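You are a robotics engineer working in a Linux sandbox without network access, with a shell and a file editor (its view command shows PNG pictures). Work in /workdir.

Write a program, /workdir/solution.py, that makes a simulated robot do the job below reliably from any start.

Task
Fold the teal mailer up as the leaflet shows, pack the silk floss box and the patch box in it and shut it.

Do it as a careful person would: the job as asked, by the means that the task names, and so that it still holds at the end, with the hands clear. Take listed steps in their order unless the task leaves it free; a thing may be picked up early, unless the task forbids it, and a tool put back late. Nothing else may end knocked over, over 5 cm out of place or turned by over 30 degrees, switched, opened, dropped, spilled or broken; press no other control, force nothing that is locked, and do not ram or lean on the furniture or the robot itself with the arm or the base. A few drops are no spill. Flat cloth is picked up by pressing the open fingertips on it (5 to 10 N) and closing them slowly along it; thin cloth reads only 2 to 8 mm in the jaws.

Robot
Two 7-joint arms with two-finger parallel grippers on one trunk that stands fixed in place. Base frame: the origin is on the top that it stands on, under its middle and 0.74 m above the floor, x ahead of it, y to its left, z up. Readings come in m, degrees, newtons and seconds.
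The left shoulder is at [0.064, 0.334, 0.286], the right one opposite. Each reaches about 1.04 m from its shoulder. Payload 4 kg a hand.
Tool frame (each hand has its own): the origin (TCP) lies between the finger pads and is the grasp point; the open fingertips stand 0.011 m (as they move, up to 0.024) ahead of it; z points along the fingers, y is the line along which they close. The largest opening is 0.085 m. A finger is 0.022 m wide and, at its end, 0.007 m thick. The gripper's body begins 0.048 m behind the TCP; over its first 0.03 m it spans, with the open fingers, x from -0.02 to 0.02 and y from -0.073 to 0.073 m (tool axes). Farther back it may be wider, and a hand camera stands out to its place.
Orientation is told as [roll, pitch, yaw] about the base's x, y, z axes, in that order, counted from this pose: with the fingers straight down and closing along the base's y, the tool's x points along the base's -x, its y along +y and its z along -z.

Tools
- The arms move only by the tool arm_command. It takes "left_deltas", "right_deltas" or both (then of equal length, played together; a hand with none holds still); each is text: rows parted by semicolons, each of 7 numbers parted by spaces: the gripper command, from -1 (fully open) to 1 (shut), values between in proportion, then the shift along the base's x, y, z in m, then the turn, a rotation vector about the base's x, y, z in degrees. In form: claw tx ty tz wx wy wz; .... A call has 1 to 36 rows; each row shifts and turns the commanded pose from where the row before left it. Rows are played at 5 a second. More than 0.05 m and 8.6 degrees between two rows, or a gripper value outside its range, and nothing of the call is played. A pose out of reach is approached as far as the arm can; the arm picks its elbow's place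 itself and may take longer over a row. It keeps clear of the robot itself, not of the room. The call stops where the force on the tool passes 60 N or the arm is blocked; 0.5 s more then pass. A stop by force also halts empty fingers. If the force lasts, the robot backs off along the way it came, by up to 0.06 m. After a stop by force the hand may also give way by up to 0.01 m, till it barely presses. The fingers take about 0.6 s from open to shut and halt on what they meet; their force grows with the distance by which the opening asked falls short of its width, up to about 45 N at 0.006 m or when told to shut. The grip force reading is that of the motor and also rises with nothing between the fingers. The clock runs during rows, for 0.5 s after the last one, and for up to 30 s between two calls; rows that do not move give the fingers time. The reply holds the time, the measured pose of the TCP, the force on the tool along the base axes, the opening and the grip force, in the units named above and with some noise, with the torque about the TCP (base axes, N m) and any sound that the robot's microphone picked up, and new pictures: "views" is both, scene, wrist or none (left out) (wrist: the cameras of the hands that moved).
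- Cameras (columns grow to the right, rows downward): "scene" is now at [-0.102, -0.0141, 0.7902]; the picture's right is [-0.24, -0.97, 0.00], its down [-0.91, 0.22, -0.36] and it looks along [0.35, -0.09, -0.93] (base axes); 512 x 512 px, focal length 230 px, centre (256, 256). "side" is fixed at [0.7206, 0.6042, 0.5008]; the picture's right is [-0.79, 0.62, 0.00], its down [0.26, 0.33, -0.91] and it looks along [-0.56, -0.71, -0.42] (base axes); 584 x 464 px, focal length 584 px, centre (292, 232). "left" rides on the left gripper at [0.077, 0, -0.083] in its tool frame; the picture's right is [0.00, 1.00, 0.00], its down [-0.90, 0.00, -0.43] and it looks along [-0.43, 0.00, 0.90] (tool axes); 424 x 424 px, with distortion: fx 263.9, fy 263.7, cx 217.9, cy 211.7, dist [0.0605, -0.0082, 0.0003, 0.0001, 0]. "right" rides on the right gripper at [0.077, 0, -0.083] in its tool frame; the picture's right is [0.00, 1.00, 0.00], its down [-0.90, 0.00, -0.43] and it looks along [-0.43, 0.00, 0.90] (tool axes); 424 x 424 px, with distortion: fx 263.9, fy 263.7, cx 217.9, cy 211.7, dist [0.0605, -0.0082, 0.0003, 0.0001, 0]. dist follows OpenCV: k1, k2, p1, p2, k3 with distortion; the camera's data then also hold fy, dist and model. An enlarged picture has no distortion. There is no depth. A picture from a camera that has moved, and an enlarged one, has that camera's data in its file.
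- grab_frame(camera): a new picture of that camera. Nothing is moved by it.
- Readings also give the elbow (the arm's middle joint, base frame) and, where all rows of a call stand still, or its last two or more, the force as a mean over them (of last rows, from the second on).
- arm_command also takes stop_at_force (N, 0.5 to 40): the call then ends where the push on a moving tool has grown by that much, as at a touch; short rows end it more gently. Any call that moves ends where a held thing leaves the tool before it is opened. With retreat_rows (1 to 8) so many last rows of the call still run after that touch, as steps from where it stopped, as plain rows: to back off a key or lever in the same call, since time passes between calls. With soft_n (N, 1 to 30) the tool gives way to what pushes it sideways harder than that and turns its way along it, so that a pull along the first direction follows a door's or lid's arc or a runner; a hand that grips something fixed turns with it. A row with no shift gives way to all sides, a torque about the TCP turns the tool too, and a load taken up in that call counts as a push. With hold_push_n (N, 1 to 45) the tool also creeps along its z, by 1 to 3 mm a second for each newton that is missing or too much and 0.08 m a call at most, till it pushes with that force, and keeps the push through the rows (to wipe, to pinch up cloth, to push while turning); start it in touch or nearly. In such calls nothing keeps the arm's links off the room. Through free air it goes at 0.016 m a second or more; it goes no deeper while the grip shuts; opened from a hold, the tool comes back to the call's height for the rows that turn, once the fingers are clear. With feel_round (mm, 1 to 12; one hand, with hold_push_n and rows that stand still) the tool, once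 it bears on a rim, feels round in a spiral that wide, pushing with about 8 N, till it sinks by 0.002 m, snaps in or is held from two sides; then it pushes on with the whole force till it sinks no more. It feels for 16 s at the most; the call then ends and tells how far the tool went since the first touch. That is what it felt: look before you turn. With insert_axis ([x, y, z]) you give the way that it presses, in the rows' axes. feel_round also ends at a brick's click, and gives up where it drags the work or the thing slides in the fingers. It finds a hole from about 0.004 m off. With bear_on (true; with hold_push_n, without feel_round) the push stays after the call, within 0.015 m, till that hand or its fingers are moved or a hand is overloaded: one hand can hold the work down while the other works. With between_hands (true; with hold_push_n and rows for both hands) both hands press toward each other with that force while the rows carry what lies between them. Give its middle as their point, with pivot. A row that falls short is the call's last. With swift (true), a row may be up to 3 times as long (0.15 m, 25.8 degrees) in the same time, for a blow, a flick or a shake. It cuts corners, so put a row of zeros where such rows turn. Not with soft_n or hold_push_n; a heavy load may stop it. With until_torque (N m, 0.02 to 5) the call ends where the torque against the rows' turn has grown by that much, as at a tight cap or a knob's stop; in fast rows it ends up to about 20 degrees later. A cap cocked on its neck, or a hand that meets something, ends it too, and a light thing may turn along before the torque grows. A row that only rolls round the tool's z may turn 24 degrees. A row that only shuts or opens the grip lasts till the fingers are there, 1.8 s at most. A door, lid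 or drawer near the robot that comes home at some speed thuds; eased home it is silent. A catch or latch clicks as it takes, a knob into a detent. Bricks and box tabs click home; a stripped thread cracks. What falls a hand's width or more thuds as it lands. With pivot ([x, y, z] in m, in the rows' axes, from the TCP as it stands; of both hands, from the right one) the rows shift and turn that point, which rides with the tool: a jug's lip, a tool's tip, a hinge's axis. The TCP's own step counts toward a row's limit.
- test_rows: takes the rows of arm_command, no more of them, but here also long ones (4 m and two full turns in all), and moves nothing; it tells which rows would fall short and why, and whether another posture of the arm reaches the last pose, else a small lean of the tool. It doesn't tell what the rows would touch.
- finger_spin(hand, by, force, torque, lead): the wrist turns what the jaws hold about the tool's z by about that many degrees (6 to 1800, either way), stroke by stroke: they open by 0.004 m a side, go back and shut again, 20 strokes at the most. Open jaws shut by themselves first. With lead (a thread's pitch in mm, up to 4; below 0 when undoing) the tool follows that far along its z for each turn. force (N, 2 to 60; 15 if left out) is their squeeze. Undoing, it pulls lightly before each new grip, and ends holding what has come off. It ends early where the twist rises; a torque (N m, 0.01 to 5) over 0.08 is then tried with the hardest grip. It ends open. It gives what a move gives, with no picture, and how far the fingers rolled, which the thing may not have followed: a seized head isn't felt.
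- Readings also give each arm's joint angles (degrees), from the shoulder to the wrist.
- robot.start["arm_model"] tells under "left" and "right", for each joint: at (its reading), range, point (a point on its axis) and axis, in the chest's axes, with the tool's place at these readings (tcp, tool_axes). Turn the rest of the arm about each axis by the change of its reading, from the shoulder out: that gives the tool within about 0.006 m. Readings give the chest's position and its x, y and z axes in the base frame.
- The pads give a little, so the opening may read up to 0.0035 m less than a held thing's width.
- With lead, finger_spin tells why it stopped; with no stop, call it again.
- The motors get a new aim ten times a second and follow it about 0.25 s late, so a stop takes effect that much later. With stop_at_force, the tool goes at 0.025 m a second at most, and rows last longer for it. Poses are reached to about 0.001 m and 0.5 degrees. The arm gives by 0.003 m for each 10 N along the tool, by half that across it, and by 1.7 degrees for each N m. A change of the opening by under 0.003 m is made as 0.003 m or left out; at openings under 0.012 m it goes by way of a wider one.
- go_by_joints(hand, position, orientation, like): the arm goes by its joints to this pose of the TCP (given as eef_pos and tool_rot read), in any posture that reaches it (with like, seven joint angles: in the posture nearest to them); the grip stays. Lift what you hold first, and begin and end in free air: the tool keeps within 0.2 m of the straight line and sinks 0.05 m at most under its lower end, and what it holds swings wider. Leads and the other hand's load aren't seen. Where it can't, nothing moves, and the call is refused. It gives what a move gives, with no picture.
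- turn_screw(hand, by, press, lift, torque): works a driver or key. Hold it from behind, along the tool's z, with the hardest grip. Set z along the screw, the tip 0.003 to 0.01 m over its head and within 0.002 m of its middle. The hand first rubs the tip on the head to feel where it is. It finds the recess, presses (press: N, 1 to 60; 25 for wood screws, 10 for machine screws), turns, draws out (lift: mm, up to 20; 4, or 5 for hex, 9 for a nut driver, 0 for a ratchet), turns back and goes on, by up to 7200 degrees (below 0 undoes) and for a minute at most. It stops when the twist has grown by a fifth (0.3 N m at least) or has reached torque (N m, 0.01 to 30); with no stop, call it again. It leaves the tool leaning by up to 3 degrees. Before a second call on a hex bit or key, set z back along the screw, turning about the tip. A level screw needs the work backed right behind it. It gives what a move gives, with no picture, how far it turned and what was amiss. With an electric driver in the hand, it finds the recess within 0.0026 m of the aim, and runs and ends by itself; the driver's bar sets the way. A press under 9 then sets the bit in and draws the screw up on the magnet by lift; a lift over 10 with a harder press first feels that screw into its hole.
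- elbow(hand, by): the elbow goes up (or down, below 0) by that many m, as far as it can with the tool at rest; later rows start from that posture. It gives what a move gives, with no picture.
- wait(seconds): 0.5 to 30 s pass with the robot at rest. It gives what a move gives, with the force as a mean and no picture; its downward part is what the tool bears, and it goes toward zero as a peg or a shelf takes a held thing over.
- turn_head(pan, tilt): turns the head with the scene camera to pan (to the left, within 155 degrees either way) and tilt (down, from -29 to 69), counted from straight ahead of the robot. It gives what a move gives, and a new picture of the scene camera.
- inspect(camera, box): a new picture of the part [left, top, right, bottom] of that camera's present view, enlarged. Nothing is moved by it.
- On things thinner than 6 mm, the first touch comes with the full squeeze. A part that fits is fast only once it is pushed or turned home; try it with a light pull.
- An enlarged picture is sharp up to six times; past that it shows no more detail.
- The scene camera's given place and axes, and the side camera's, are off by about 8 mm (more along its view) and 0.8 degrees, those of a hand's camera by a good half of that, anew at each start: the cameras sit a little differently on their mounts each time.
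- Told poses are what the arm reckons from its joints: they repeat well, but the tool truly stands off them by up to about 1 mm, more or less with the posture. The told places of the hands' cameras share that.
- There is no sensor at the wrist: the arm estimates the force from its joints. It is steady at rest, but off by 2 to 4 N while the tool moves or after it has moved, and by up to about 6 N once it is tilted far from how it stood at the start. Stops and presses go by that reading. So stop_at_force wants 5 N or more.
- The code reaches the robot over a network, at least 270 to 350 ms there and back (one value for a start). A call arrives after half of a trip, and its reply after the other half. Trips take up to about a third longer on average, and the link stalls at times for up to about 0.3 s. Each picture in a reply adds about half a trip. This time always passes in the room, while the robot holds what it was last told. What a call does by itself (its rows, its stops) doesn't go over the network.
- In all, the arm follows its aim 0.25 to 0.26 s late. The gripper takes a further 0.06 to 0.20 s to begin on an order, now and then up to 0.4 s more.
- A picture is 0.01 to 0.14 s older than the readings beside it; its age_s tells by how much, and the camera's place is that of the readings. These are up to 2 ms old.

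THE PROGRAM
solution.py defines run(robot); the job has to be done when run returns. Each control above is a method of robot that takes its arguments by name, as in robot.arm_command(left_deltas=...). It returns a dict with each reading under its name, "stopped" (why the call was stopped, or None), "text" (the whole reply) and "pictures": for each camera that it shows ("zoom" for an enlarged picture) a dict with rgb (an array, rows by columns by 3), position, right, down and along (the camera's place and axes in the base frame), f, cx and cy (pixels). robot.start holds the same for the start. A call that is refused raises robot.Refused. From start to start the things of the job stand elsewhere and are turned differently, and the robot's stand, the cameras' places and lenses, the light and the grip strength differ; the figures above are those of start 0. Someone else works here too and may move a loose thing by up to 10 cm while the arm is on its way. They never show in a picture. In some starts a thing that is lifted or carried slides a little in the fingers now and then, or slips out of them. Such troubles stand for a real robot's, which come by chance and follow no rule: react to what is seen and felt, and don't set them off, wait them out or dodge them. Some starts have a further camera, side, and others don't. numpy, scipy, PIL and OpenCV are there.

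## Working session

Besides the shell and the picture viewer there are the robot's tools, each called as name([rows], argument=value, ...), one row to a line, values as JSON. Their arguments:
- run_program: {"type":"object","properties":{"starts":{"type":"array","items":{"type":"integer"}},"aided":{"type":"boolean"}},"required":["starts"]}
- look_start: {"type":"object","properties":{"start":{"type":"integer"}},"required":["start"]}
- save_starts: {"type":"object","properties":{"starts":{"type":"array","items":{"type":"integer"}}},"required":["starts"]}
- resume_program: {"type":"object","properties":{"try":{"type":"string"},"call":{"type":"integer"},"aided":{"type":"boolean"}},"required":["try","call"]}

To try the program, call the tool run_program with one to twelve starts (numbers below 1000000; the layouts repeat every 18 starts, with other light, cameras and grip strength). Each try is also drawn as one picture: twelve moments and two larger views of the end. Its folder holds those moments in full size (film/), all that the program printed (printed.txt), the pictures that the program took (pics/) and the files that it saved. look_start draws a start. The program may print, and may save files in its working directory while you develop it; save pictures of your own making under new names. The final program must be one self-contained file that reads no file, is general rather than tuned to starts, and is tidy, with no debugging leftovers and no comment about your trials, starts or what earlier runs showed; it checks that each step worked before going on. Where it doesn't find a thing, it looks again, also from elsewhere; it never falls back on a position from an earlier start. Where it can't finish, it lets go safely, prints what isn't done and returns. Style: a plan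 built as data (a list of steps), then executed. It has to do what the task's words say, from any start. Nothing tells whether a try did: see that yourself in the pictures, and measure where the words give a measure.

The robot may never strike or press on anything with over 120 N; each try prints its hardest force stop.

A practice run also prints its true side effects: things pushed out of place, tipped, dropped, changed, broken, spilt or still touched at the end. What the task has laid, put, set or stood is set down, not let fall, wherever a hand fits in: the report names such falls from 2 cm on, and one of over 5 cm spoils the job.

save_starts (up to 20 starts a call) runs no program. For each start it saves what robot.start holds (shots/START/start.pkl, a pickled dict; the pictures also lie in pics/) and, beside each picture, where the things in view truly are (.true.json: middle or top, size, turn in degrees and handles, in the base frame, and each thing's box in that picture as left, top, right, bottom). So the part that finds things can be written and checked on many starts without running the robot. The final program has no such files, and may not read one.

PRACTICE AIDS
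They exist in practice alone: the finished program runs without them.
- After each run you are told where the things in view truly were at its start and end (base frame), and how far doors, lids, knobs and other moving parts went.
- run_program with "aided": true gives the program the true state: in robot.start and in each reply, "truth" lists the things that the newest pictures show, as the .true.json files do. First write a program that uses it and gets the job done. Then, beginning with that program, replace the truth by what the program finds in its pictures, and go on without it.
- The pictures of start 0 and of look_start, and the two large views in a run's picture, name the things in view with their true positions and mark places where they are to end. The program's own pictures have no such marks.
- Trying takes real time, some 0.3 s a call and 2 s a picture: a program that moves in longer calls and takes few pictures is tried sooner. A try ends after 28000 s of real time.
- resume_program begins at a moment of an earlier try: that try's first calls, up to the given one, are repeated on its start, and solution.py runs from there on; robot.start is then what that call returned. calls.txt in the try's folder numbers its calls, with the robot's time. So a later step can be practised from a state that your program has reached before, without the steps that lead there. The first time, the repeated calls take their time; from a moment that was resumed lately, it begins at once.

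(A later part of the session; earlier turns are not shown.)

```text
truly, at the end (base frame, m): teal mailer middle [0.194, 0.059, 0.002], turned 61.0 degrees; silk floss box middle [0.191, 0.055, 0.011], turned -120.0 degrees; teal mailer inside top [0.19, 0.061, 0.003], turned 61.0 degrees; patch box middle [0.192, 0.06, 0.027], turned 60.0 degrees; teal mailer right wall top middle [0.232, 0.13, 0.058], turned to 94.4 degrees (shut 90.0, open 0.0); teal mailer right lid wing middle [0.225, 0.12, 0.036], turned to 101.0 degrees (shut 90.0, open 0.0); teal mailer right outer wall middle [0.234, 0.133, 0.03], turned to 89.5 degrees (shut 90.0, open 0.0); teal mailer right inner wall middle [0.231, 0.126, 0.03], turned to 84.8 degrees (shut 90.0, open 0.0); teal mailer right front ear middle [0.256, 0.116, 0.029], turned to 89.4 degrees (shut 90.0, open 0.0); teal mailer right back ear middle [0.209, 0.142, 0.028], turned to 89.4 degrees (shut 90.0, open 0.0); teal mailer lid middle [0.194, 0.06, 0.056], turned to 91.5 degrees (shut 90.0, open 0.0); teal mailer front wall middle [0.236, 0.036, 0.03], turned to 89.2 degrees (shut 90.0, open 0.0); teal mailer back wall middle [0.153, 0.082, 0.03], turned to 91.3 degrees (shut 90.0, open 0.0); teal mailer tuck flap middle [0.233, 0.038, 0.029], turned to 88.0 degrees (shut 90.0, open 0.0); teal mailer left wall top middle [0.155, -0.011, 0.058], turned to 94.3 degrees (shut 90.0, open 0.0); teal mailer left front ear middle [0.179, -0.024, 0.029], turned to 89.4 degrees (shut 90.0, open 0.0)
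truly, parts that move: teal mailer right front ear turns from 90 (shut) to 0 (open) degrees: -0 at the start, -44.7 to 172 on the way, 89.4 at the end; teal mailer front wall turns from 90 (shut) to 0 (open) degrees: 0 at the start, 0 to 150.8 on the way, 89.2 at the end; teal mailer left front ear turns from 90 (shut) to 0 (open) degrees: -0 at the start, -44.7 to 161.7 on the way, 89.4 at the end; teal mailer right outer wall turns from 90 (shut) to 0 (open) degrees: -0 at the start, -0 to 90.6 on the way, 89.5 at the end; teal mailer right wall top turns from 90 (shut) to 0 (open) degrees: -0 at the start, -0 to 95.2 on the way, 94.4 at the end; teal mailer right inner wall turns from 90 (shut) to 0 (open) degrees: -0 at the start, -0 to 108.1 on the way, 84.8 at the end; teal mailer left outer wall turns from 90 (shut) to 0 (open) degrees: -0 at the start, -0.1 to 90.5 on the way, 89.5 at the end; teal mailer right back ear turns from 90 (shut) to 0 (open) degrees: 0 at the start, -24.2 to 164.2 on the way, 89.4 at the end
the mailer is folded, packed and shut

start 509: the program ran to its end; ended at 1402 s after 597 calls; force stops 0; side effects: none; picture: runs/119_start509/film.png
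truly, at the start (base frame, m): teal mailer middle [0.117, 0.184, 0.002], turned 10.0 degrees; silk floss box middle [0.107, 0.622, 0.008], turned 160.0 degrees; teal mailer inside top [0.116, 0.188, 0.003], turned 10.0 degrees; patch box middle [0.063, -0.111, 0.008], turned 91.0 degrees; mailer leaflet middle [0.489, 0.185, 0.133], turned -88.0 degrees; teal mailer right front ear middle [0.229, 0.127, 0.002], turned to -0.0 degrees (shut 90.0, open 0.0); teal mailer right inner wall middle [0.289, 0.213, 0.002], turned to -0.0 degrees (shut 90.0, open 0.0); teal mailer right wall top middle [0.259, 0.208, 0.002], turned to -0.0 degrees (shut 90.0, open 0.0); teal mailer right outer wall middle [0.228, 0.203, 0.002], turned to -0.0 degrees (shut 90.0, open 0.0); ribbon reel middle [0.59, 0.029, 0.531], turned -96.0 degrees; teal mailer front wall middle [0.13, 0.109, 0.002], turned to 0.0 degrees (shut 90.0, open 0.0); ribbon reel middle [0.59, 0.221, 0.531], turned -90.0 degrees; bead pot middle [0.573, 0.59, 0.031], turned -83.0 degrees; teal mailer right back ear middle [0.204, 0.274, 0.002], turned to 0.0 degrees (shut 90.0, open 0.0); teal mailer right lid wing middle [0.183, 0.348, 0.002], turned to 0.0 degrees (shut 90.0, open 0.0); teal mailer back wall middle [0.104, 0.259, 0.002], turned to -0.0 degrees (shut 90.0, open 0.0)
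truly, at the end (base frame, m): teal mailer middle [0.195, -0.06, 0.002], turned 118.0 degrees; silk floss box middle [0.195, -0.057, 0.011], turned -61.0 degrees; teal mailer inside top [0.191, -0.062, 0.003], turned 118.0 degrees; patch box middle [0.194, -0.058, 0.027], turned 118.0 degrees; teal mailer left wall top middle [0.232, -0.131, 0.058], turned to 94.5 degrees (shut 90.0, open 0.0); teal mailer left lid wing middle [0.225, -0.121, 0.036], turned to 100.9 degrees (shut 90.0, open 0.0); teal mailer left outer wall middle [0.234, -0.134, 0.03], turned to 89.5 degrees (shut 90.0, open 0.0); teal mailer left inner wall middle [0.23, -0.127, 0.03], turned to 84.7 degrees (shut 90.0, open 0.0); teal mailer left front ear middle [0.256, -0.118, 0.029], turned to 89.4 degrees (shut 90.0, open 0.0); teal mailer left back ear middle [0.209, -0.143, 0.028], turned to 89.4 degrees (shut 90.0, open 0.0); teal mailer lid middle [0.195, -0.06, 0.056], turned to 91.5 degrees (shut 90.0, open 0.0); mailer leaflet middle [0.489, 0.185, 0.133], turned -88.0 degrees; teal mailer front wall middle [0.237, -0.037, 0.03], turned to 89.2 degrees (shut 90.0, open 0.0); teal mailer tuck flap middle [0.235, -0.039, 0.029], turned to 88.0 degrees (shut 90.0, open 0.0); teal mailer back wall middle [0.153, -0.082, 0.03], turned to 91.3 degrees (shut 90.0, open 0.0); teal mailer right wall top middle [0.158, 0.011, 0.058], turned to 94.4 degrees (shut 90.0, open 0.0)
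truly, parts that move: teal mailer right front ear turns from 90 (shut) to 0 (open) degrees: -0 at the start, -45.7 to 161.6 on the way, 89.4 at the end; teal mailer right inner wall turns from 90 (shut) to 0 (open) degrees: -0 at the start, -0 to 109.4 on the way, 84.8 at the end; teal mailer right wall top turns from 90 (shut) to 0 (open) degrees: -0 at the start, -0.7 to 94.9 on the way, 94.4 at the end; teal mailer right outer wall turns from 90 (shut) to 0 (open) degrees: -0 at the start, -0.1 to 90.6 on the way, 89.5 at the end; teal mailer front wall turns from 90 (shut) to 0 (open) degrees: 0 at the start, 0 to 151 on the way, 89.2 at the end; teal mailer right back ear turns from 90 (shut) to 0 (open) degrees: 0 at the start, -24 to 163 on the way, 89.4 at the end; teal mailer right lid wing turns from 90 (shut) to 0 (open) degrees: 0 at the start, 0 to 172 on the way, 100.9 at the end; teal mailer back wall turns from 90 (shut) to 0 (open) degrees: -0 at the start, -0 to 146.4 on the way, 91.3 at the end
trouble with the step 'raise a side wall': the hands cannot both reach the mailer
trouble with the step 'pack the patch box': the left hand was stopped: stopped in row 6 (left hand): the held thing left the tool; the commanded pose is now the measured one
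the mailer is folded, packed and shut

start 510: the program ran to its end; ended at 1437 s after 594 calls; force stops 0; side effects: none; picture: runs/119_start510/film.png
truly, at the start (base frame, m): teal mailer middle [0.176, 0.178, 0.002], turned 133.0 degrees; silk floss box middle [0.122, -0.128, 0.008], turned -51.0 degrees; teal mailer inside top [0.173, 0.175, 0.003], turned 133.0 degrees; patch box middle [0.21, 0.39, 0.008], turned -179.0 degrees; teal mailer left inner wall middle [0.294, 0.049, 0.002], turned to -0.0 degrees (shut 90.0, open 0.0); teal mailer left front ear middle [0.298, 0.154, 0.002], turned to -0.0 degrees (shut 90.0, open 0.0); teal mailer left wall top middle [0.273, 0.072, 0.002], turned to -0.0 degrees (shut 90.0, open 0.0); teal mailer left outer wall middle [0.251, 0.095, 0.002], turned to -0.0 degrees (shut 90.0, open 0.0); teal mailer front wall middle [0.231, 0.229, 0.002], turned to 0.0 degrees (shut 90.0, open 0.0); teal mailer left back ear middle [0.189, 0.054, 0.002], turned to 0.0 degrees (shut 90.0, open 0.0); teal mailer right front ear middle [0.163, 0.302, 0.002], turned to -0.0 degrees (shut 90.0, open 0.0); teal mailer left lid wing middle [0.127, 0.008, 0.002], turned to 0.0 degrees (shut 90.0, open 0.0); teal mailer back wall middle [0.12, 0.127, 0.002], turned to -0.0 degrees (shut 90.0, open 0.0)
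truly, at the end (base frame, m): teal mailer middle [0.192, 0.06, 0.002], turned 62.0 degrees; silk floss box middle [0.193, 0.059, 0.011], turned 60.0 degrees; teal mailer inside top [0.189, 0.061, 0.003], turned 62.0 degrees; patch box middle [0.191, 0.06, 0.027], turned -119.0 degrees; teal mailer right wall top middle [0.23, 0.13, 0.058], turned to 94.2 degrees (shut 90.0, open 0.0); teal mailer right lid wing middle [0.223, 0.12, 0.036], turned to 100.9 degrees (shut 90.0, open 0.0); teal mailer right outer wall middle [0.232, 0.133, 0.03], turned to 89.5 degrees (shut 90.0, open 0.0); teal mailer right inner wall middle [0.229, 0.127, 0.03], turned to 85.1 degrees (shut 90.0, open 0.0); teal mailer right front ear middle [0.254, 0.117, 0.029], turned to 89.4 degrees (shut 90.0, open 0.0); teal mailer right back ear middle [0.207, 0.143, 0.028], turned to 89.4 degrees (shut 90.0, open 0.0); teal mailer lid middle [0.192, 0.06, 0.056], turned to 91.5 degrees (shut 90.0, open 0.0); teal mailer front wall middle [0.234, 0.037, 0.03], turned to 89.3 degrees (shut 90.0, open 0.0); teal mailer tuck flap middle [0.232, 0.038, 0.029], turned to 88.0 degrees (shut 90.0, open 0.0); teal mailer back wall middle [0.151, 0.082, 0.03], turned to 91.2 degrees (shut 90.0, open 0.0); teal mailer left wall top middle [0.154, -0.011, 0.058], turned to 94.6 degrees (shut 90.0, open 0.0); teal mailer left front ear middle [0.178, -0.024, 0.029], turned to 89.4 degrees (shut 90.0, open 0.0)
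truly, parts that move: teal mailer left inner wall turns from 90 (shut) to 0 (open) degrees: -0 at the start, -0 to 108.4 on the way, 84.7 at the end; teal mailer left front ear turns from 90 (shut) to 0 (open) degrees: -0 at the start, -43.2 to 164 on the way, 89.4 at the end; teal mailer left wall top turns from 90 (shut) to 0 (open) degrees: -0 at the start, -0.9 to 94.8 on the way, 94.6 at the end; teal mailer left outer wall turns from 90 (shut) to 0 (open) degrees: -0 at the start, -0.1 to 90.5 on the way, 89.5 at the end; teal mailer front wall turns from 90 (shut) to 0 (open) degrees: 0 at the start, 0 to 150.4 on the way, 89.3 at the end; teal mailer left back ear turns from 90 (shut) to 0 (open) degrees: 0 at the start, -24.9 to 162.2 on the way, 89.4 at the end; teal mailer right front ear turns from 90 (shut) to 0 (open) degrees: -0 at the start, -43.2 to 172 on the way, 89.4 at the end; teal mailer left lid wing turns from 90 (shut) to 0 (open) degrees: 0 at the start, 0 to 172 on the way, 100.9 at the end
the mailer is folded, packed and shut

start 511: the program ran to its end; ended at 1421 s after 597 calls; force stops 0; side effects: none; picture: runs/119_start511/film.png
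truly, at the start (base frame, m): teal mailer middle [0.111, -0.161, 0.002], turned 72.0 degrees; silk floss box middle [0.073, 0.225, 0.008], turned 5.0 degrees; teal mailer inside top [0.107, -0.159, 0.003], turned 72.0 degrees; patch box middle [0.114, -0.582, 0.008], turned -88.0 degrees; teal mailer right front ear middle [0.213, -0.088, 0.002], turned to -0.0 degrees (shut 90.0, open 0.0); mailer leaflet middle [0.507, -0.281, 0.133], turned -88.0 degrees; teal mailer right inner wall middle [0.164, 0.006, 0.002], turned to -0.0 degrees (shut 90.0, open 0.0); teal mailer right wall top middle [0.155, -0.024, 0.002], turned to -0.0 degrees (shut 90.0, open 0.0); teal mailer right outer wall middle [0.145, -0.054, 0.002], turned to -0.0 degrees (shut 90.0, open 0.0); teal mailer front wall middle [0.183, -0.184, 0.002], turned to 0.0 degrees (shut 90.0, open 0.0); bead pot middle [0.573, 0.19, 0.031], turned -83.0 degrees; ribbon reel middle [0.59, -0.002, 0.531], turned -85.0 degrees; teal mailer right back ear middle [0.071, -0.042, 0.002], turned to 0.0 degrees (shut 90.0, open 0.0); ribbon reel middle [0.59, -0.179, 0.531], turned -90.0 degrees; teal mailer left front ear middle [0.151, -0.279, 0.002], turned to -0.0 degrees (shut 90.0, open 0.0); teal mailer back wall middle [0.038, -0.137, 0.002], turned to -0.0 degrees (shut 90.0, open 0.0)
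truly, at the end (base frame, m): teal mailer middle [0.191, -0.058, 0.002], turned 121.0 degrees; silk floss box middle [0.19, -0.058, 0.011], turned -60.0 degrees; teal mailer inside top [0.187, -0.06, 0.003], turned 121.0 degrees; patch box middle [0.189, -0.058, 0.027], turned 121.0 degrees; teal mailer left wall top middle [0.232, -0.126, 0.058], turned to 94.4 degrees (shut 90.0, open 0.0); teal mailer left lid wing middle [0.225, -0.117, 0.036], turned to 100.9 degrees (shut 90.0, open 0.0); teal mailer left outer wall middle [0.234, -0.129, 0.03], turned to 89.5 degrees (shut 90.0, open 0.0); teal mailer left inner wall middle [0.23, -0.123, 0.03], turned to 84.9 degrees (shut 90.0, open 0.0); teal mailer left front ear middle [0.256, -0.112, 0.029], turned to 89.4 degrees (shut 90.0, open 0.0); teal mailer left back ear middle [0.21, -0.14, 0.028], turned to 89.4 degrees (shut 90.0, open 0.0); teal mailer lid middle [0.191, -0.058, 0.056], turned to 91.5 degrees (shut 90.0, open 0.0); teal mailer back wall middle [0.151, -0.082, 0.03], turned to 91.3 degrees (shut 90.0, open 0.0); teal mailer front wall middle [0.232, -0.033, 0.03], turned to 89.1 degrees (shut 90.0, open 0.0); teal mailer tuck flap middle [0.229, -0.034, 0.029], turned to 88.0 degrees (shut 90.0, open 0.0); teal mailer right wall top middle [0.149, 0.011, 0.058], turned to 94.1 degrees (shut 90.0, open 0.0); mailer leaflet middle [0.507, -0.281, 0.133], turned -88.0 degrees
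truly, parts that move: teal mailer right front ear turns from 90 (shut) to 0 (open) degrees: -0 at the start, -25.3 to 164.3 on the way, 89.4 at the end; teal mailer right inner wall turns from 90 (shut) to 0 (open) degrees: -0 at the start, -0 to 109.2 on the way, 85.2 at the end; teal mailer right wall top turns from 90 (shut) to 0 (open) degrees: -0 at the start, -0.9 to 94.8 on the way, 94.1 at the end; teal mailer right outer wall turns from 90 (shut) to 0 (open) degrees: -0 at the start, -0.1 to 90.5 on the way, 89.5 at the end; teal mailer front wall turns from 90 (shut) to 0 (open) degrees: 0 at the start, -0.2 to 147.2 on the way, 89.1 at the end; teal mailer right back ear turns from 90 (shut) to 0 (open) degrees: 0 at the start, -24.6 to 162 on the way, 89.4 at the end; teal mailer left front ear turns from 90 (shut) to 0 (open) degrees: -0 at the start, -25.3 to 171.4 on the way, 89.4 at the end; teal mailer back wall turns from 90 (shut) to 0 (open) degrees: -0 at the start, -0 to 146.6 on the way, 91.3 at the end
the mailer is folded, packed and shut
```

run_program(starts=[512,513,514,515,516,517])

```text
start 512: the program ran to its end; ended at 1428 s after 609 calls; force stops 0; side effects: none; picture: runs/120_start512/film.png
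truly, at the start (base frame, m): teal mailer middle [0.138, 0.092, 0.002], turned -77.0 degrees; silk floss box middle [0.177, 0.37, 0.008], turned -110.0 degrees; teal mailer inside top [0.142, 0.093, 0.003], turned -77.0 degrees; patch box middle [0.093, -0.195, 0.008], turned -135.0 degrees; mailer leaflet middle [0.47, 0.185, 0.133], turned -76.0 degrees; teal mailer right lid wing middle [0.305, 0.034, 0.002], turned to 0.0 degrees (shut 90.0, open 0.0); teal mailer tuck flap middle [0.354, 0.14, 0.002], turned to -0.0 degrees (shut 90.0, open 0.0); teal mailer lid middle [0.285, 0.124, 0.002], turned to -0.0 degrees (shut 90.0, open 0.0); ribbon reel middle [0.59, 0.479, 0.531], turned -91.0 degrees; ribbon reel middle [0.59, 0.682, 0.531], turned -86.0 degrees; teal mailer right back ear middle [0.232, 0.01, 0.002], turned to 0.0 degrees (shut 90.0, open 0.0); teal mailer back wall middle [0.212, 0.108, 0.002], turned to -0.0 degrees (shut 90.0, open 0.0); teal mailer right outer wall middle [0.162, -0.018, 0.002], turned to -0.0 degrees (shut 90.0, open 0.0); teal mailer right wall top middle [0.169, -0.049, 0.002], turned to -0.0 degrees (shut 90.0, open 0.0); teal mailer left lid wing middle [0.265, 0.215, 0.002], turned to 0.0 degrees (shut 90.0, open 0.0); teal mailer right inner wall middle [0.176, -0.079, 0.002], turned to -0.0 degrees (shut 90.0, open 0.0)
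truly, at the end (base frame, m): teal mailer middle [0.191, 0.059, 0.002], turned 62.0 degrees; silk floss box middle [0.193, 0.06, 0.011], turned -118.0 degrees; teal mailer inside top [0.187, 0.061, 0.003], turned 62.0 degrees; patch box middle [0.191, 0.062, 0.027], turned 63.0 degrees; teal mailer right wall top middle [0.228, 0.13, 0.058], turned to 94.1 degrees (shut 90.0, open 0.0); teal mailer right lid wing middle [0.221, 0.12, 0.036], turned to 100.9 degrees (shut 90.0, open 0.0); teal mailer right outer wall middle [0.229, 0.133, 0.03], turned to 89.5 degrees (shut 90.0, open 0.0); teal mailer right inner wall middle [0.226, 0.127, 0.03], turned to 85.1 degrees (shut 90.0, open 0.0); teal mailer right front ear middle [0.252, 0.117, 0.029], turned to 89.4 degrees (shut 90.0, open 0.0); teal mailer right back ear middle [0.204, 0.142, 0.028], turned to 89.4 degrees (shut 90.0, open 0.0); teal mailer lid middle [0.19, 0.059, 0.056], turned to 91.5 degrees (shut 90.0, open 0.0); mailer leaflet middle [0.47, 0.185, 0.133], turned -76.0 degrees; teal mailer front wall middle [0.233, 0.037, 0.03], turned to 89.2 degrees (shut 90.0, open 0.0); teal mailer tuck flap middle [0.23, 0.038, 0.029], turned to 88.0 degrees (shut 90.0, open 0.0); teal mailer back wall middle [0.149, 0.081, 0.03], turned to 91.2 degrees (shut 90.0, open 0.0); teal mailer left wall top middle [0.153, -0.012, 0.058], turned to 94.3 degrees (shut 90.0, open 0.0)
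truly, parts that move: teal mailer right lid wing turns from 90 (shut) to 0 (open) degrees: 0 at the start, 0 to 172 on the way, 100.9 at the end; teal mailer tuck flap turns from 90 (shut) to 0 (open) degrees: -0 at the start, -0 to 114 on the way, 88 at the end; teal mailer lid turns from 90 (shut) to 0 (open) degrees: -0 at the start, -71.9 to 91.5 on the way, 91.5 at the end; teal mailer right back ear turns from 90 (shut) to 0 (open) degrees: 0 at the start, -26 to 160.8 on the way, 89.4 at the end; teal mailer back wall turns from 90 (shut) to 0 (open) degrees: -0 at the start, -0.1 to 147.1 on the way, 91.2 at the end; teal mailer right outer wall turns from 90 (shut) to 0 (open) degrees: -0 at the start, -0.1 to 90.6 on the way, 89.5 at the end; teal mailer right wall top turns from 90 (shut) to 0 (open) degrees: -0 at the start, -0.1 to 95.2 on the way, 94.1 at the end; teal mailer left lid wing turns from 90 (shut) to 0 (open) degrees: 0 at the start, 0 to 172 on the way, 100.8 at the end
trouble with the step 'clear the patch box out of the way': the patch box is not in the hand
trouble with the step 'crease the front wall': the hands cannot both reach the mailer
trouble with the step 'raise a side wall': the hands cannot both reach the mailer
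the mailer is folded, packed and shut

start 513: the program ran to its end; ended at 1264 s after 527 calls; force stops 0; side effects: none; picture: runs/120_start513/film.png
truly, at the start (base frame, m): teal mailer middle [0.107, 0.148, 0.002], turned -175.0 degrees; silk floss box middle [0.166, -0.272, 0.008], turned -117.0 degrees; teal mailer inside top [0.107, 0.144, 0.003], turned -175.0 degrees; patch box middle [0.184, 0.39, 0.008], turned -107.0 degrees; teal mailer left inner wall middle [0.281, 0.162, 0.002], turned to -0.0 degrees (shut 90.0, open 0.0); teal mailer left wall top middle [0.25, 0.16, 0.002], turned to -0.0 degrees (shut 90.0, open 0.0); teal mailer left back ear middle [0.213, 0.082, 0.002], turned to 0.0 degrees (shut 90.0, open 0.0); teal mailer left outer wall middle [0.219, 0.157, 0.002], turned to -0.0 degrees (shut 90.0, open 0.0); teal mailer left lid wing middle [0.211, 0.006, 0.002], turned to 0.0 degrees (shut 90.0, open 0.0); teal mailer left front ear middle [0.201, 0.23, 0.002], turned to -0.0 degrees (shut 90.0, open 0.0); teal mailer back wall middle [0.113, 0.072, 0.002], turned to -0.0 degrees (shut 90.0, open 0.0); teal mailer lid middle [0.119, -0.002, 0.002], turned to -0.0 degrees (shut 90.0, open 0.0)
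truly, at the end (base frame, m): teal mailer middle [0.191, 0.062, 0.002], turned 63.0 degrees; silk floss box middle [0.193, 0.061, 0.011], turned -120.0 degrees; teal mailer inside top [0.188, 0.063, 0.003], turned 63.0 degrees; patch box middle [0.191, 0.063, 0.027], turned -117.0 degrees; teal mailer right wall top middle [0.228, 0.133, 0.058], turned to 94.0 degrees (shut 90.0, open 0.0); teal mailer right lid wing middle [0.221, 0.123, 0.036], turned to 101.0 degrees (shut 90.0, open 0.0); teal mailer right outer wall middle [0.23, 0.136, 0.03], turned to 89.5 degrees (shut 90.0, open 0.0); teal mailer right inner wall middle [0.227, 0.13, 0.03], turned to 85.2 degrees (shut 90.0, open 0.0); teal mailer right front ear middle [0.253, 0.12, 0.029], turned to 89.4 degrees (shut 90.0, open 0.0); teal mailer lid middle [0.191, 0.062, 0.056], turned to 91.5 degrees (shut 90.0, open 0.0); teal mailer right back ear middle [0.205, 0.145, 0.028], turned to 89.4 degrees (shut 90.0, open 0.0); teal mailer front wall middle [0.234, 0.04, 0.03], turned to 89.1 degrees (shut 90.0, open 0.0); teal mailer tuck flap middle [0.231, 0.041, 0.029], turned to 88.0 degrees (shut 90.0, open 0.0); teal mailer back wall middle [0.15, 0.083, 0.03], turned to 91.3 degrees (shut 90.0, open 0.0); teal mailer left wall top middle [0.155, -0.01, 0.058], turned to 94.4 degrees (shut 90.0, open 0.0); teal mailer left front ear middle [0.179, -0.022, 0.029], turned to 89.4 degrees (shut 90.0, open 0.0)
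truly, parts that move: teal mailer left inner wall turns from 90 (shut) to 0 (open) degrees: -0 at the start, -0 to 109.4 on the way, 84.9 at the end; teal mailer left wall top turns from 90 (shut) to 0 (open) degrees: -0 at the start, -0.9 to 94.8 on the way, 94.4 at the end; teal mailer left back ear turns from 90 (shut) to 0 (open) degrees: 0 at the start, -26 to 163.5 on the way, 89.4 at the end; teal mailer left outer wall turns from 90 (shut) to 0 (open) degrees: -0 at the start, -0.1 to 90.5 on the way, 89.5 at the end; teal mailer left lid wing turns from 90 (shut) to 0 (open) degrees: 0 at the start, 0 to 172 on the way, 101 at the end; teal mailer left front ear turns from 90 (shut) to 0 (open) degrees: -0 at the start, -44.8 to 165.2 on the way, 89.4 at the end; teal mailer back wall turns from 90 (shut) to 0 (open) degrees: -0 at the start, -0.1 to 147.1 on the way, 91.3 at the end; teal mailer lid turns from 90 (shut) to 0 (open) degrees: -0 at the start, -73.3 to 91.5 on the way, 91.5 at the end
the mailer is folded, packed and shut

start 514: the program ran to its end; ended at 1298 s after 543 calls; force stops 0; side effects: none; picture: runs/120_start514/film.png
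truly, at the start (base frame, m): teal mailer middle [0.195, -0.258, 0.002], turned 112.0 degrees; silk floss box middle [0.138, -0.595, 0.008], turned 169.0 degrees; teal mailer inside top [0.191, -0.259, 0.003], turned 112.0 degrees; patch box middle [0.246, -0.01, 0.008], turned 79.0 degrees; teal mailer right front ear middle [0.225, -0.136, 0.002], turned to -0.0 degrees (shut 90.0, open 0.0); teal mailer front wall middle [0.265, -0.229, 0.002], turned to 0.0 degrees (shut 90.0, open 0.0); teal mailer right wall top middle [0.14, -0.125, 0.002], turned to -0.0 degrees (shut 90.0, open 0.0); teal mailer right inner wall middle [0.128, -0.096, 0.002], turned to -0.0 degrees (shut 90.0, open 0.0); teal mailer right outer wall middle [0.152, -0.154, 0.002], turned to -0.0 degrees (shut 90.0, open 0.0)
truly, at the end (base frame, m): teal mailer middle [0.188, 0.05, 0.002], turned 63.0 degrees; silk floss box middle [0.188, 0.047, 0.011], turned -118.0 degrees; teal mailer inside top [0.185, 0.051, 0.003], turned 63.0 degrees; patch box middle [0.187, 0.048, 0.027], turned -116.0 degrees; teal mailer right wall top middle [0.225, 0.121, 0.058], turned to 94.1 degrees (shut 90.0, open 0.0); teal mailer right lid wing middle [0.218, 0.111, 0.036], turned to 101.0 degrees (shut 90.0, open 0.0); teal mailer right outer wall middle [0.226, 0.124, 0.03], turned to 89.5 degrees (shut 90.0, open 0.0); teal mailer right inner wall middle [0.223, 0.118, 0.03], turned to 85.1 degrees (shut 90.0, open 0.0); teal mailer right front ear middle [0.249, 0.109, 0.029], turned to 89.4 degrees (shut 90.0, open 0.0); teal mailer right back ear middle [0.201, 0.133, 0.028], turned to 89.4 degrees (shut 90.0, open 0.0); teal mailer lid middle [0.188, 0.05, 0.056], turned to 91.5 degrees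 (shut 90.0, open 0.0); teal mailer left wall top middle [0.152, -0.022, 0.058], turned to 94.3 degrees (shut 90.0, open 0.0); teal mailer front wall middle [0.231, 0.028, 0.03], turned to 89.1 degrees (shut 90.0, open 0.0); teal mailer tuck flap middle [0.228, 0.029, 0.029], turned to 88.0 degrees (shut 90.0, open 0.0); teal mailer back wall middle [0.146, 0.071, 0.03], turned to 91.3 degrees (shut 90.0, open 0.0); teal mailer left front ear middle [0.176, -0.034, 0.029], turned to 89.4 degrees (shut 90.0, open 0.0)
truly, parts that move: teal mailer right front ear turns from 90 (shut) to 0 (open) degrees: -0 at the start, -47.5 to 170.5 on the way, 89.4 at the end; teal mailer front wall turns from 90 (shut) to 0 (open) degrees: 0 at the start, 0 to 151.5 on the way, 89.1 at the end; teal mailer right wall top turns from 90 (shut) to 0 (open) degrees: -0 at the start, -0 to 95 on the way, 94.1 at the end; teal mailer right inner wall turns from 90 (shut) to 0 (open) degrees: -0 at the start, -0 to 109 on the way, 85.1 at the end; teal mailer right outer wall turns from 90 (shut) to 0 (open) degrees: -0 at the start, -0.1 to 90.7 on the way, 89.5 at the end; teal mailer right back ear turns from 90 (shut) to 0 (open) degrees: 0 at the start, -26.6 to 162.5 on the way, 89.4 at the end; teal mailer left inner wall turns from 90 (shut) to 0 (open) degrees: -0 at the start, -0 to 109.2 on the way, 85 at the end; teal mailer left wall top turns from 90 (shut) to 0 (open) degrees: -0 at the start, -0 to 94.8 on the way, 94.3 at the end
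the mailer is folded, packed and shut

start 515: the program ran to its end; ended at 1303 s after 536 calls; force stops 0; side effects: none; picture: runs/120_start515/film.png
truly, at the start (base frame, m): teal mailer middle [0.154, 0.148, 0.002], turned 73.0 degrees; silk floss box middle [0.248, -0.195, 0.008], turned -2.0 degrees; teal mailer inside top [0.15, 0.149, 0.003], turned 73.0 degrees; patch box middle [0.047, 0.554, 0.008], turned 35.0 degrees; teal mailer left front ear middle [0.196, 0.031, 0.002], turned to -0.0 degrees (shut 90.0, open 0.0); teal mailer front wall middle [0.226, 0.126, 0.002], turned to 0.0 degrees (shut 90.0, open 0.0); teal mailer right front ear middle [0.254, 0.223, 0.002], turned to -0.0 degrees (shut 90.0, open 0.0); teal mailer left outer wall middle [0.121, 0.041, 0.002], turned to -0.0 degrees (shut 90.0, open 0.0); teal mailer left wall top middle [0.112, 0.011, 0.002], turned to -0.0 degrees (shut 90.0, open 0.0); teal mailer left inner wall middle [0.103, -0.019, 0.002], turned to -0.0 degrees (shut 90.0, open 0.0); teal mailer right outer wall middle [0.187, 0.255, 0.002], turned to -0.0 degrees (shut 90.0, open 0.0); teal mailer right wall top middle [0.196, 0.286, 0.002], turned to -0.0 degrees (shut 90.0, open 0.0); teal mailer left back ear middle [0.053, 0.074, 0.002], turned to 0.0 degrees (shut 90.0, open 0.0)
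truly, at the end (base frame, m): teal mailer middle [0.192, -0.062, 0.002], turned 118.0 degrees; silk floss box middle [0.194, -0.062, 0.011], turned -61.0 degrees; teal mailer inside top [0.188, -0.064, 0.003], turned 118.0 degrees; patch box middle [0.193, -0.062, 0.027], turned -62.0 degrees; teal mailer left wall top middle [0.23, -0.133, 0.058], turned to 94.7 degrees (shut 90.0, open 0.0); teal mailer left lid wing middle [0.223, -0.123, 0.036], turned to 101.0 degrees (shut 90.0, open 0.0); teal mailer left outer wall middle [0.231, -0.136, 0.03], turned to 89.5 degrees (shut 90.0, open 0.0); teal mailer left inner wall middle [0.228, -0.13, 0.03], turned to 84.5 degrees (shut 90.0, open 0.0); teal mailer left front ear middle [0.254, -0.12, 0.029], turned to 89.4 degrees (shut 90.0, open 0.0); teal mailer left back ear middle [0.206, -0.145, 0.028], turned to 89.4 degrees (shut 90.0, open 0.0); teal mailer lid middle [0.192, -0.062, 0.056], turned to 91.5 degrees (shut 90.0, open 0.0); teal mailer front wall middle [0.234, -0.04, 0.03], turned to 89.1 degrees (shut 90.0, open 0.0); teal mailer tuck flap middle [0.232, -0.041, 0.029], turned to 88.0 degrees (shut 90.0, open 0.0); teal mailer back wall middle [0.151, -0.084, 0.03], turned to 91.3 degrees (shut 90.0, open 0.0); teal mailer right wall top middle [0.155, 0.009, 0.058], turned to 94.4 degrees (shut 90.0, open 0.0); teal mailer right front ear middle [0.179, 0.021, 0.029], turned to 89.4 degrees (shut 90.0, open 0.0)
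truly, parts that move: teal mailer left front ear turns from 90 (shut) to 0 (open) degrees: -0 at the start, -44.5 to 171.2 on the way, 89.4 at the end; teal mailer front wall turns from 90 (shut) to 0 (open) degrees: 0 at the start, 0 to 150.7 on the way, 89.1 at the end; teal mailer right front ear turns from 90 (shut) to 0 (open) degrees: -0 at the start, -44.5 to 164.2 on the way, 89.4 at the end; teal mailer left outer wall turns from 90 (shut) to 0 (open) degrees: -0 at the start, -0.1 to 90.6 on the way, 89.5 at the end; teal mailer left wall top turns from 90 (shut) to 0 (open) degrees: -0 at the start, -0 to 94.9 on the way, 94.7 at the end; teal mailer left inner wall turns from 90 (shut) to 0 (open) degrees: -0 at the start, -0.7 to 109.1 on the way, 84.5 at the end; teal mailer right outer wall turns from 90 (shut) to 0 (open) degrees: -0 at the start, -0.1 to 90.8 on the way, 89.5 at the end; teal mailer right wall top turns from 90 (shut) to 0 (open) degrees: -0 at the start, -1 to 94.8 on the way, 94.4 at the end
the mailer is folded, packed and shut

start 516: the program ran to its end; ended at 1262 s after 529 calls; force stops 0; side effects: none; picture: runs/120_start516/film.png
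truly, at the start (base frame, m): teal mailer middle [0.161, -0.068, 0.002], turned -121.0 degrees; silk floss box middle [0.189, 0.223, 0.008], turned -108.0 degrees; teal mailer inside top [0.164, -0.07, 0.003], turned -121.0 degrees; patch box middle [0.171, -0.306, 0.008], turned -159.0 degrees; mailer leaflet middle [0.521, -0.097, 0.133], turned -93.0 degrees; teal mailer left lid wing middle [0.337, -0.065, 0.002], turned to 0.0 degrees (shut 90.0, open 0.0); teal mailer tuck flap middle [0.351, -0.181, 0.002], turned to -0.0 degrees (shut 90.0, open 0.0); teal mailer left back ear middle [0.276, -0.02, 0.002], turned to 0.0 degrees (shut 90.0, open 0.0); teal mailer left inner wall middle [0.25, 0.082, 0.002], turned to -0.0 degrees (shut 90.0, open 0.0); bead pot middle [0.573, 0.29, 0.031], turned -83.0 degrees; teal mailer left wall top middle [0.234, 0.056, 0.002], turned to -0.0 degrees (shut 90.0, open 0.0); teal mailer right lid wing middle [0.243, -0.224, 0.002], turned to 0.0 degrees (shut 90.0, open 0.0); teal mailer left outer wall middle [0.218, 0.028, 0.002], turned to -0.0 degrees (shut 90.0, open 0.0); teal mailer lid middle [0.29, -0.145, 0.002], turned to -0.0 degrees (shut 90.0, open 0.0); carded pouch middle [0.531, -0.582, 0.026], turned -87.0 degrees; carded pouch middle [0.531, -0.581, 0.009], turned -91.0 degrees
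truly, at the end (base frame, m): teal mailer middle [0.189, 0.06, 0.002], turned 62.0 degrees; silk floss box middle [0.188, 0.058, 0.011], turned 60.0 degrees; teal mailer inside top [0.186, 0.062, 0.003], turned 62.0 degrees; patch box middle [0.187, 0.058, 0.027], turned 62.0 degrees; teal mailer right wall top middle [0.227, 0.131, 0.058], turned to 94.5 degrees (shut 90.0, open 0.0); teal mailer right lid wing middle [0.22, 0.121, 0.036], turned to 101.1 degrees (shut 90.0, open 0.0); teal mailer right outer wall middle [0.228, 0.134, 0.03], turned to 89.5 degrees (shut 90.0, open 0.0); teal mailer right inner wall middle [0.225, 0.128, 0.03], turned to 84.7 degrees (shut 90.0, open 0.0); teal mailer right back ear middle [0.203, 0.144, 0.028], turned to 89.4 degrees (shut 90.0, open 0.0); teal mailer lid middle [0.189, 0.061, 0.056], turned to 91.5 degrees (shut 90.0, open 0.0); teal mailer front wall middle [0.231, 0.038, 0.03], turned to 89.3 degrees (shut 90.0, open 0.0); teal mailer tuck flap middle [0.229, 0.039, 0.029], turned to 88.0 degrees (shut 90.0, open 0.0); teal mailer back wall middle [0.148, 0.082, 0.03], turned to 91.2 degrees (shut 90.0, open 0.0); teal mailer left wall top middle [0.151, -0.01, 0.058], turned to 94.2 degrees (shut 90.0, open 0.0); teal mailer left front ear middle [0.176, -0.023, 0.029], turned to 89.4 degrees (shut 90.0, open 0.0); mailer leaflet middle [0.521, -0.097, 0.133], turned -93.0 degrees
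truly, parts that move: teal mailer left lid wing turns from 90 (shut) to 0 (open) degrees: 0 at the start, 0 to 172 on the way, 100.9 at the end; teal mailer tuck flap turns from 90 (shut) to 0 (open) degrees: -0 at the start, -0 to 114 on the way, 88 at the end; teal mailer left back ear turns from 90 (shut) to 0 (open) degrees: 0 at the start, -24.7 to 165.7 on the way, 89.4 at the end; teal mailer left inner wall turns from 90 (shut) to 0 (open) degrees: -0 at the start, -0 to 108.7 on the way, 85 at the end; teal mailer left wall top turns from 90 (shut) to 0 (open) degrees: -0 at the start, -0 to 94.7 on the way, 94.2 at the end; teal mailer right lid wing turns from 90 (shut) to 0 (open) degrees: 0 at the start, 0 to 172 on the way, 101.1 at the end; teal mailer left outer wall turns from 90 (shut) to 0 (open) degrees: -0 at the start, -0.1 to 90.5 on the way, 89.5 at the end; teal mailer lid turns from 90 (shut) to 0 (open) degrees: -0 at the start, -71.7 to 91.5 on the way, 91.5 at the end
the mailer is folded, packed and shut

start 517: the program ran to its end; ended at 1301 s after 532 calls; force stops 0; side effects: none; picture: runs/120_start517/film.png
truly, at the start (base frame, m): teal mailer middle [0.154, 0.119, 0.002], turned 139.0 degrees; silk floss box middle [0.139, -0.146, 0.008], turned -159.0 degrees; teal mailer inside top [0.151, 0.116, 0.003], turned 139.0 degrees; patch box middle [0.197, 0.439, 0.008], turned -103.0 degrees; teal mailer left inner wall middle [0.285, 0.003, 0.002], turned to -0.0 degrees (shut 90.0, open 0.0); teal mailer left wall top middle [0.261, 0.024, 0.002], turned to -0.0 degrees (shut 90.0, open 0.0); teal mailer left front ear middle [0.278, 0.108, 0.002], turned to -0.0 degrees (shut 90.0, open 0.0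); teal mailer left outer wall middle [0.238, 0.045, 0.002], turned to -0.0 degrees (shut 90.0, open 0.0); teal mailer left back ear middle [0.179, -0.003, 0.002], turned to 0.0 degrees (shut 90.0, open 0.0); teal mailer front wall middle [0.204, 0.176, 0.002], turned to 0.0 degrees (shut 90.0, open 0.0); teal mailer left lid wing middle [0.123, -0.055, 0.002], turned to 0.0 degrees (shut 90.0, open 0.0); teal mailer back wall middle [0.103, 0.062, 0.002], turned to -0.0 degrees (shut 90.0, open 0.0); teal mailer lid middle [0.054, 0.006, 0.002], turned to -0.0 degrees (shut 90.0, open 0.0); teal mailer right front ear middle [0.128, 0.241, 0.002], turned to -0.0 degrees (shut 90.0, open 0.0); teal mailer right outer wall middle [0.07, 0.193, 0.002], turned to -0.0 degrees (shut 90.0, open 0.0); teal mailer right back ear middle [0.029, 0.13, 0.002], turned to 0.0 degrees (shut 90.0, open 0.0)
truly, at the end (base frame, m): teal mailer middle [0.193, 0.06, 0.002], turned 65.0 degrees; silk floss box middle [0.192, 0.058, 0.011], turned -118.0 degrees; teal mailer inside top [0.189, 0.062, 0.003], turned 65.0 degrees; patch box middle [0.191, 0.061, 0.027], turned -115.0 degrees; teal mailer right wall top middle [0.227, 0.133, 0.058], turned to 94.6 degrees (shut 90.0, open 0.0); teal mailer right lid wing middle [0.221, 0.122, 0.036], turned to 101.3 degrees (shut 90.0, open 0.0); teal mailer right outer wall middle [0.229, 0.136, 0.03], turned to 89.5 degrees (shut 90.0, open 0.0); teal mailer right inner wall middle [0.226, 0.129, 0.03], turned to 84.7 degrees (shut 90.0, open 0.0); teal mailer right front ear middle [0.252, 0.121, 0.029], turned to 89.4 degrees (shut 90.0, open 0.0); teal mailer lid middle [0.193, 0.06, 0.056], turned to 91.5 degrees (shut 90.0,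 open 0.0); teal mailer right back ear middle [0.203, 0.144, 0.028], turned to 89.4 degrees (shut 90.0, open 0.0); teal mailer front wall middle [0.236, 0.04, 0.03], turned to 89.1 degrees (shut 90.0, open 0.0); teal mailer tuck flap middle [0.234, 0.041, 0.029], turned to 88.0 degrees (shut 90.0, open 0.0); teal mailer back wall middle [0.151, 0.08, 0.03], turned to 91.3 degrees (shut 90.0, open 0.0); teal mailer left wall top middle [0.159, -0.012, 0.058], turned to 94.3 degrees (shut 90.0, open 0.0); teal mailer left front ear middle [0.184, -0.024, 0.029], turned to 89.4 degrees (shut 90.0, open 0.0)
truly, parts that move: teal mailer left inner wall turns from 90 (shut) to 0 (open) degrees: -0 at the start, -0 to 110.4 on the way, 84.9 at the end; teal mailer left wall top turns from 90 (shut) to 0 (open) degrees: -0 at the start, -0 to 94.8 on the way, 94.3 at the end; teal mailer left front ear turns from 90 (shut) to 0 (open) degrees: -0 at the start, -42.9 to 159.7 on the way, 89.4 at the end; teal mailer left outer wall turns from 90 (shut) to 0 (open) degrees: -0 at the start, -0.1 to 90.5 on the way, 89.5 at the end; teal mailer left back ear turns from 90 (shut) to 0 (open) degrees: 0 at the start, -22 to 166.7 on the way, 89.4 at the end; teal mailer front wall turns from 90 (shut) to 0 (open) degrees: 0 at the start, 0 to 150.3 on the way, 89.1 at the end; teal mailer left lid wing turns from 90 (shut) to 0 (open) degrees: 0 at the start, 0 to 172 on the way, 101.1 at the end; teal mailer back wall turns from 90 (shut) to 0 (open) degrees: -0 at the start, -0.1 to 145.7 on the way, 91.3 at the end
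the mailer is folded, packed and shut
```

View /workdir/runs/119_start509/film.png

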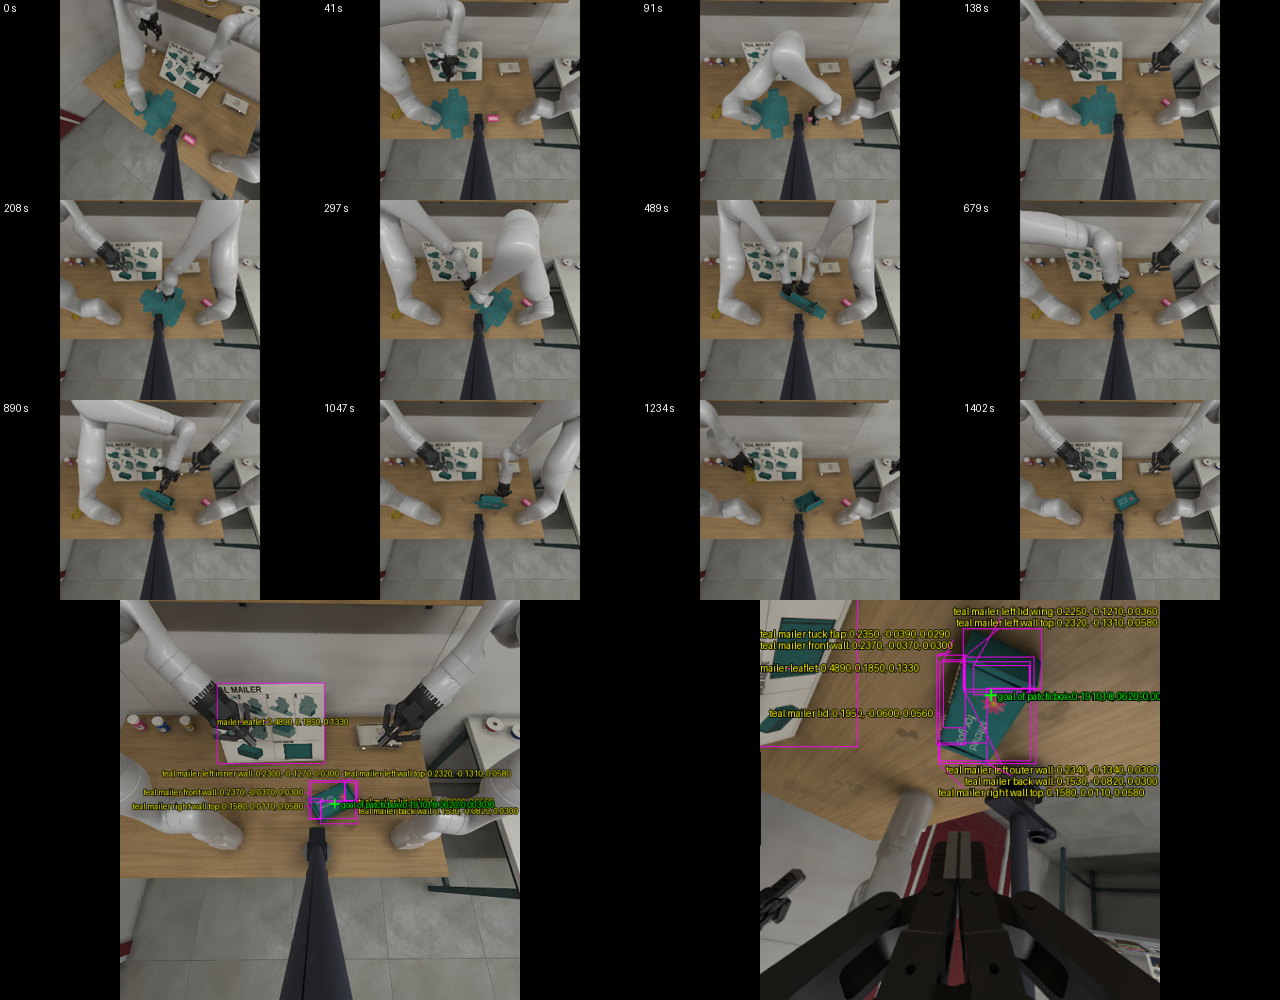

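```bash
cd /workdir && cmp solution.py old/final_119.py && cmp solution.py runs/120_start517/solution.py && echo "same file as in the last 18 tries"; grep -n -i "open(\|pickle\|truth\|DBG\|imwrite\|imread\|np.load\|start [0-9]" solution.py; grep -c "" solution.py; grep -l "folded, packed and shut" runs/119_*/printed.txt runs/120_*/printed.txt | wc -l; cat runs/119_*/printed.txt runs/120_*/printed.txt | cut -c1-110 | sort | uniq -c
```

```text
same file as in the last 18 tries
2401
18
     18 the mailer is folded, packed and shut
      1 trouble with the step 'clear the patch box out of the way': the patch box is not in the hand
      1 trouble with the step 'crease the front wall': the hands cannot both reach the mailer
      1 trouble with the step 'pack the patch box': the left hand was stopped: stopped in row 6 (left hand): the held 
      1 trouble with the step 'pack the patch box': the patch box sits badly in the hand
      1 trouble with the step 'pack the silk floss box': the left hand was stopped: stopped in row 14 (left hand): the
      1 trouble with the step 'pack the silk floss box': the left hand was stopped: stopped in row 5 (left hand): the 
      5 trouble with the step 'raise a side wall': the hands cannot both reach the mailer
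```

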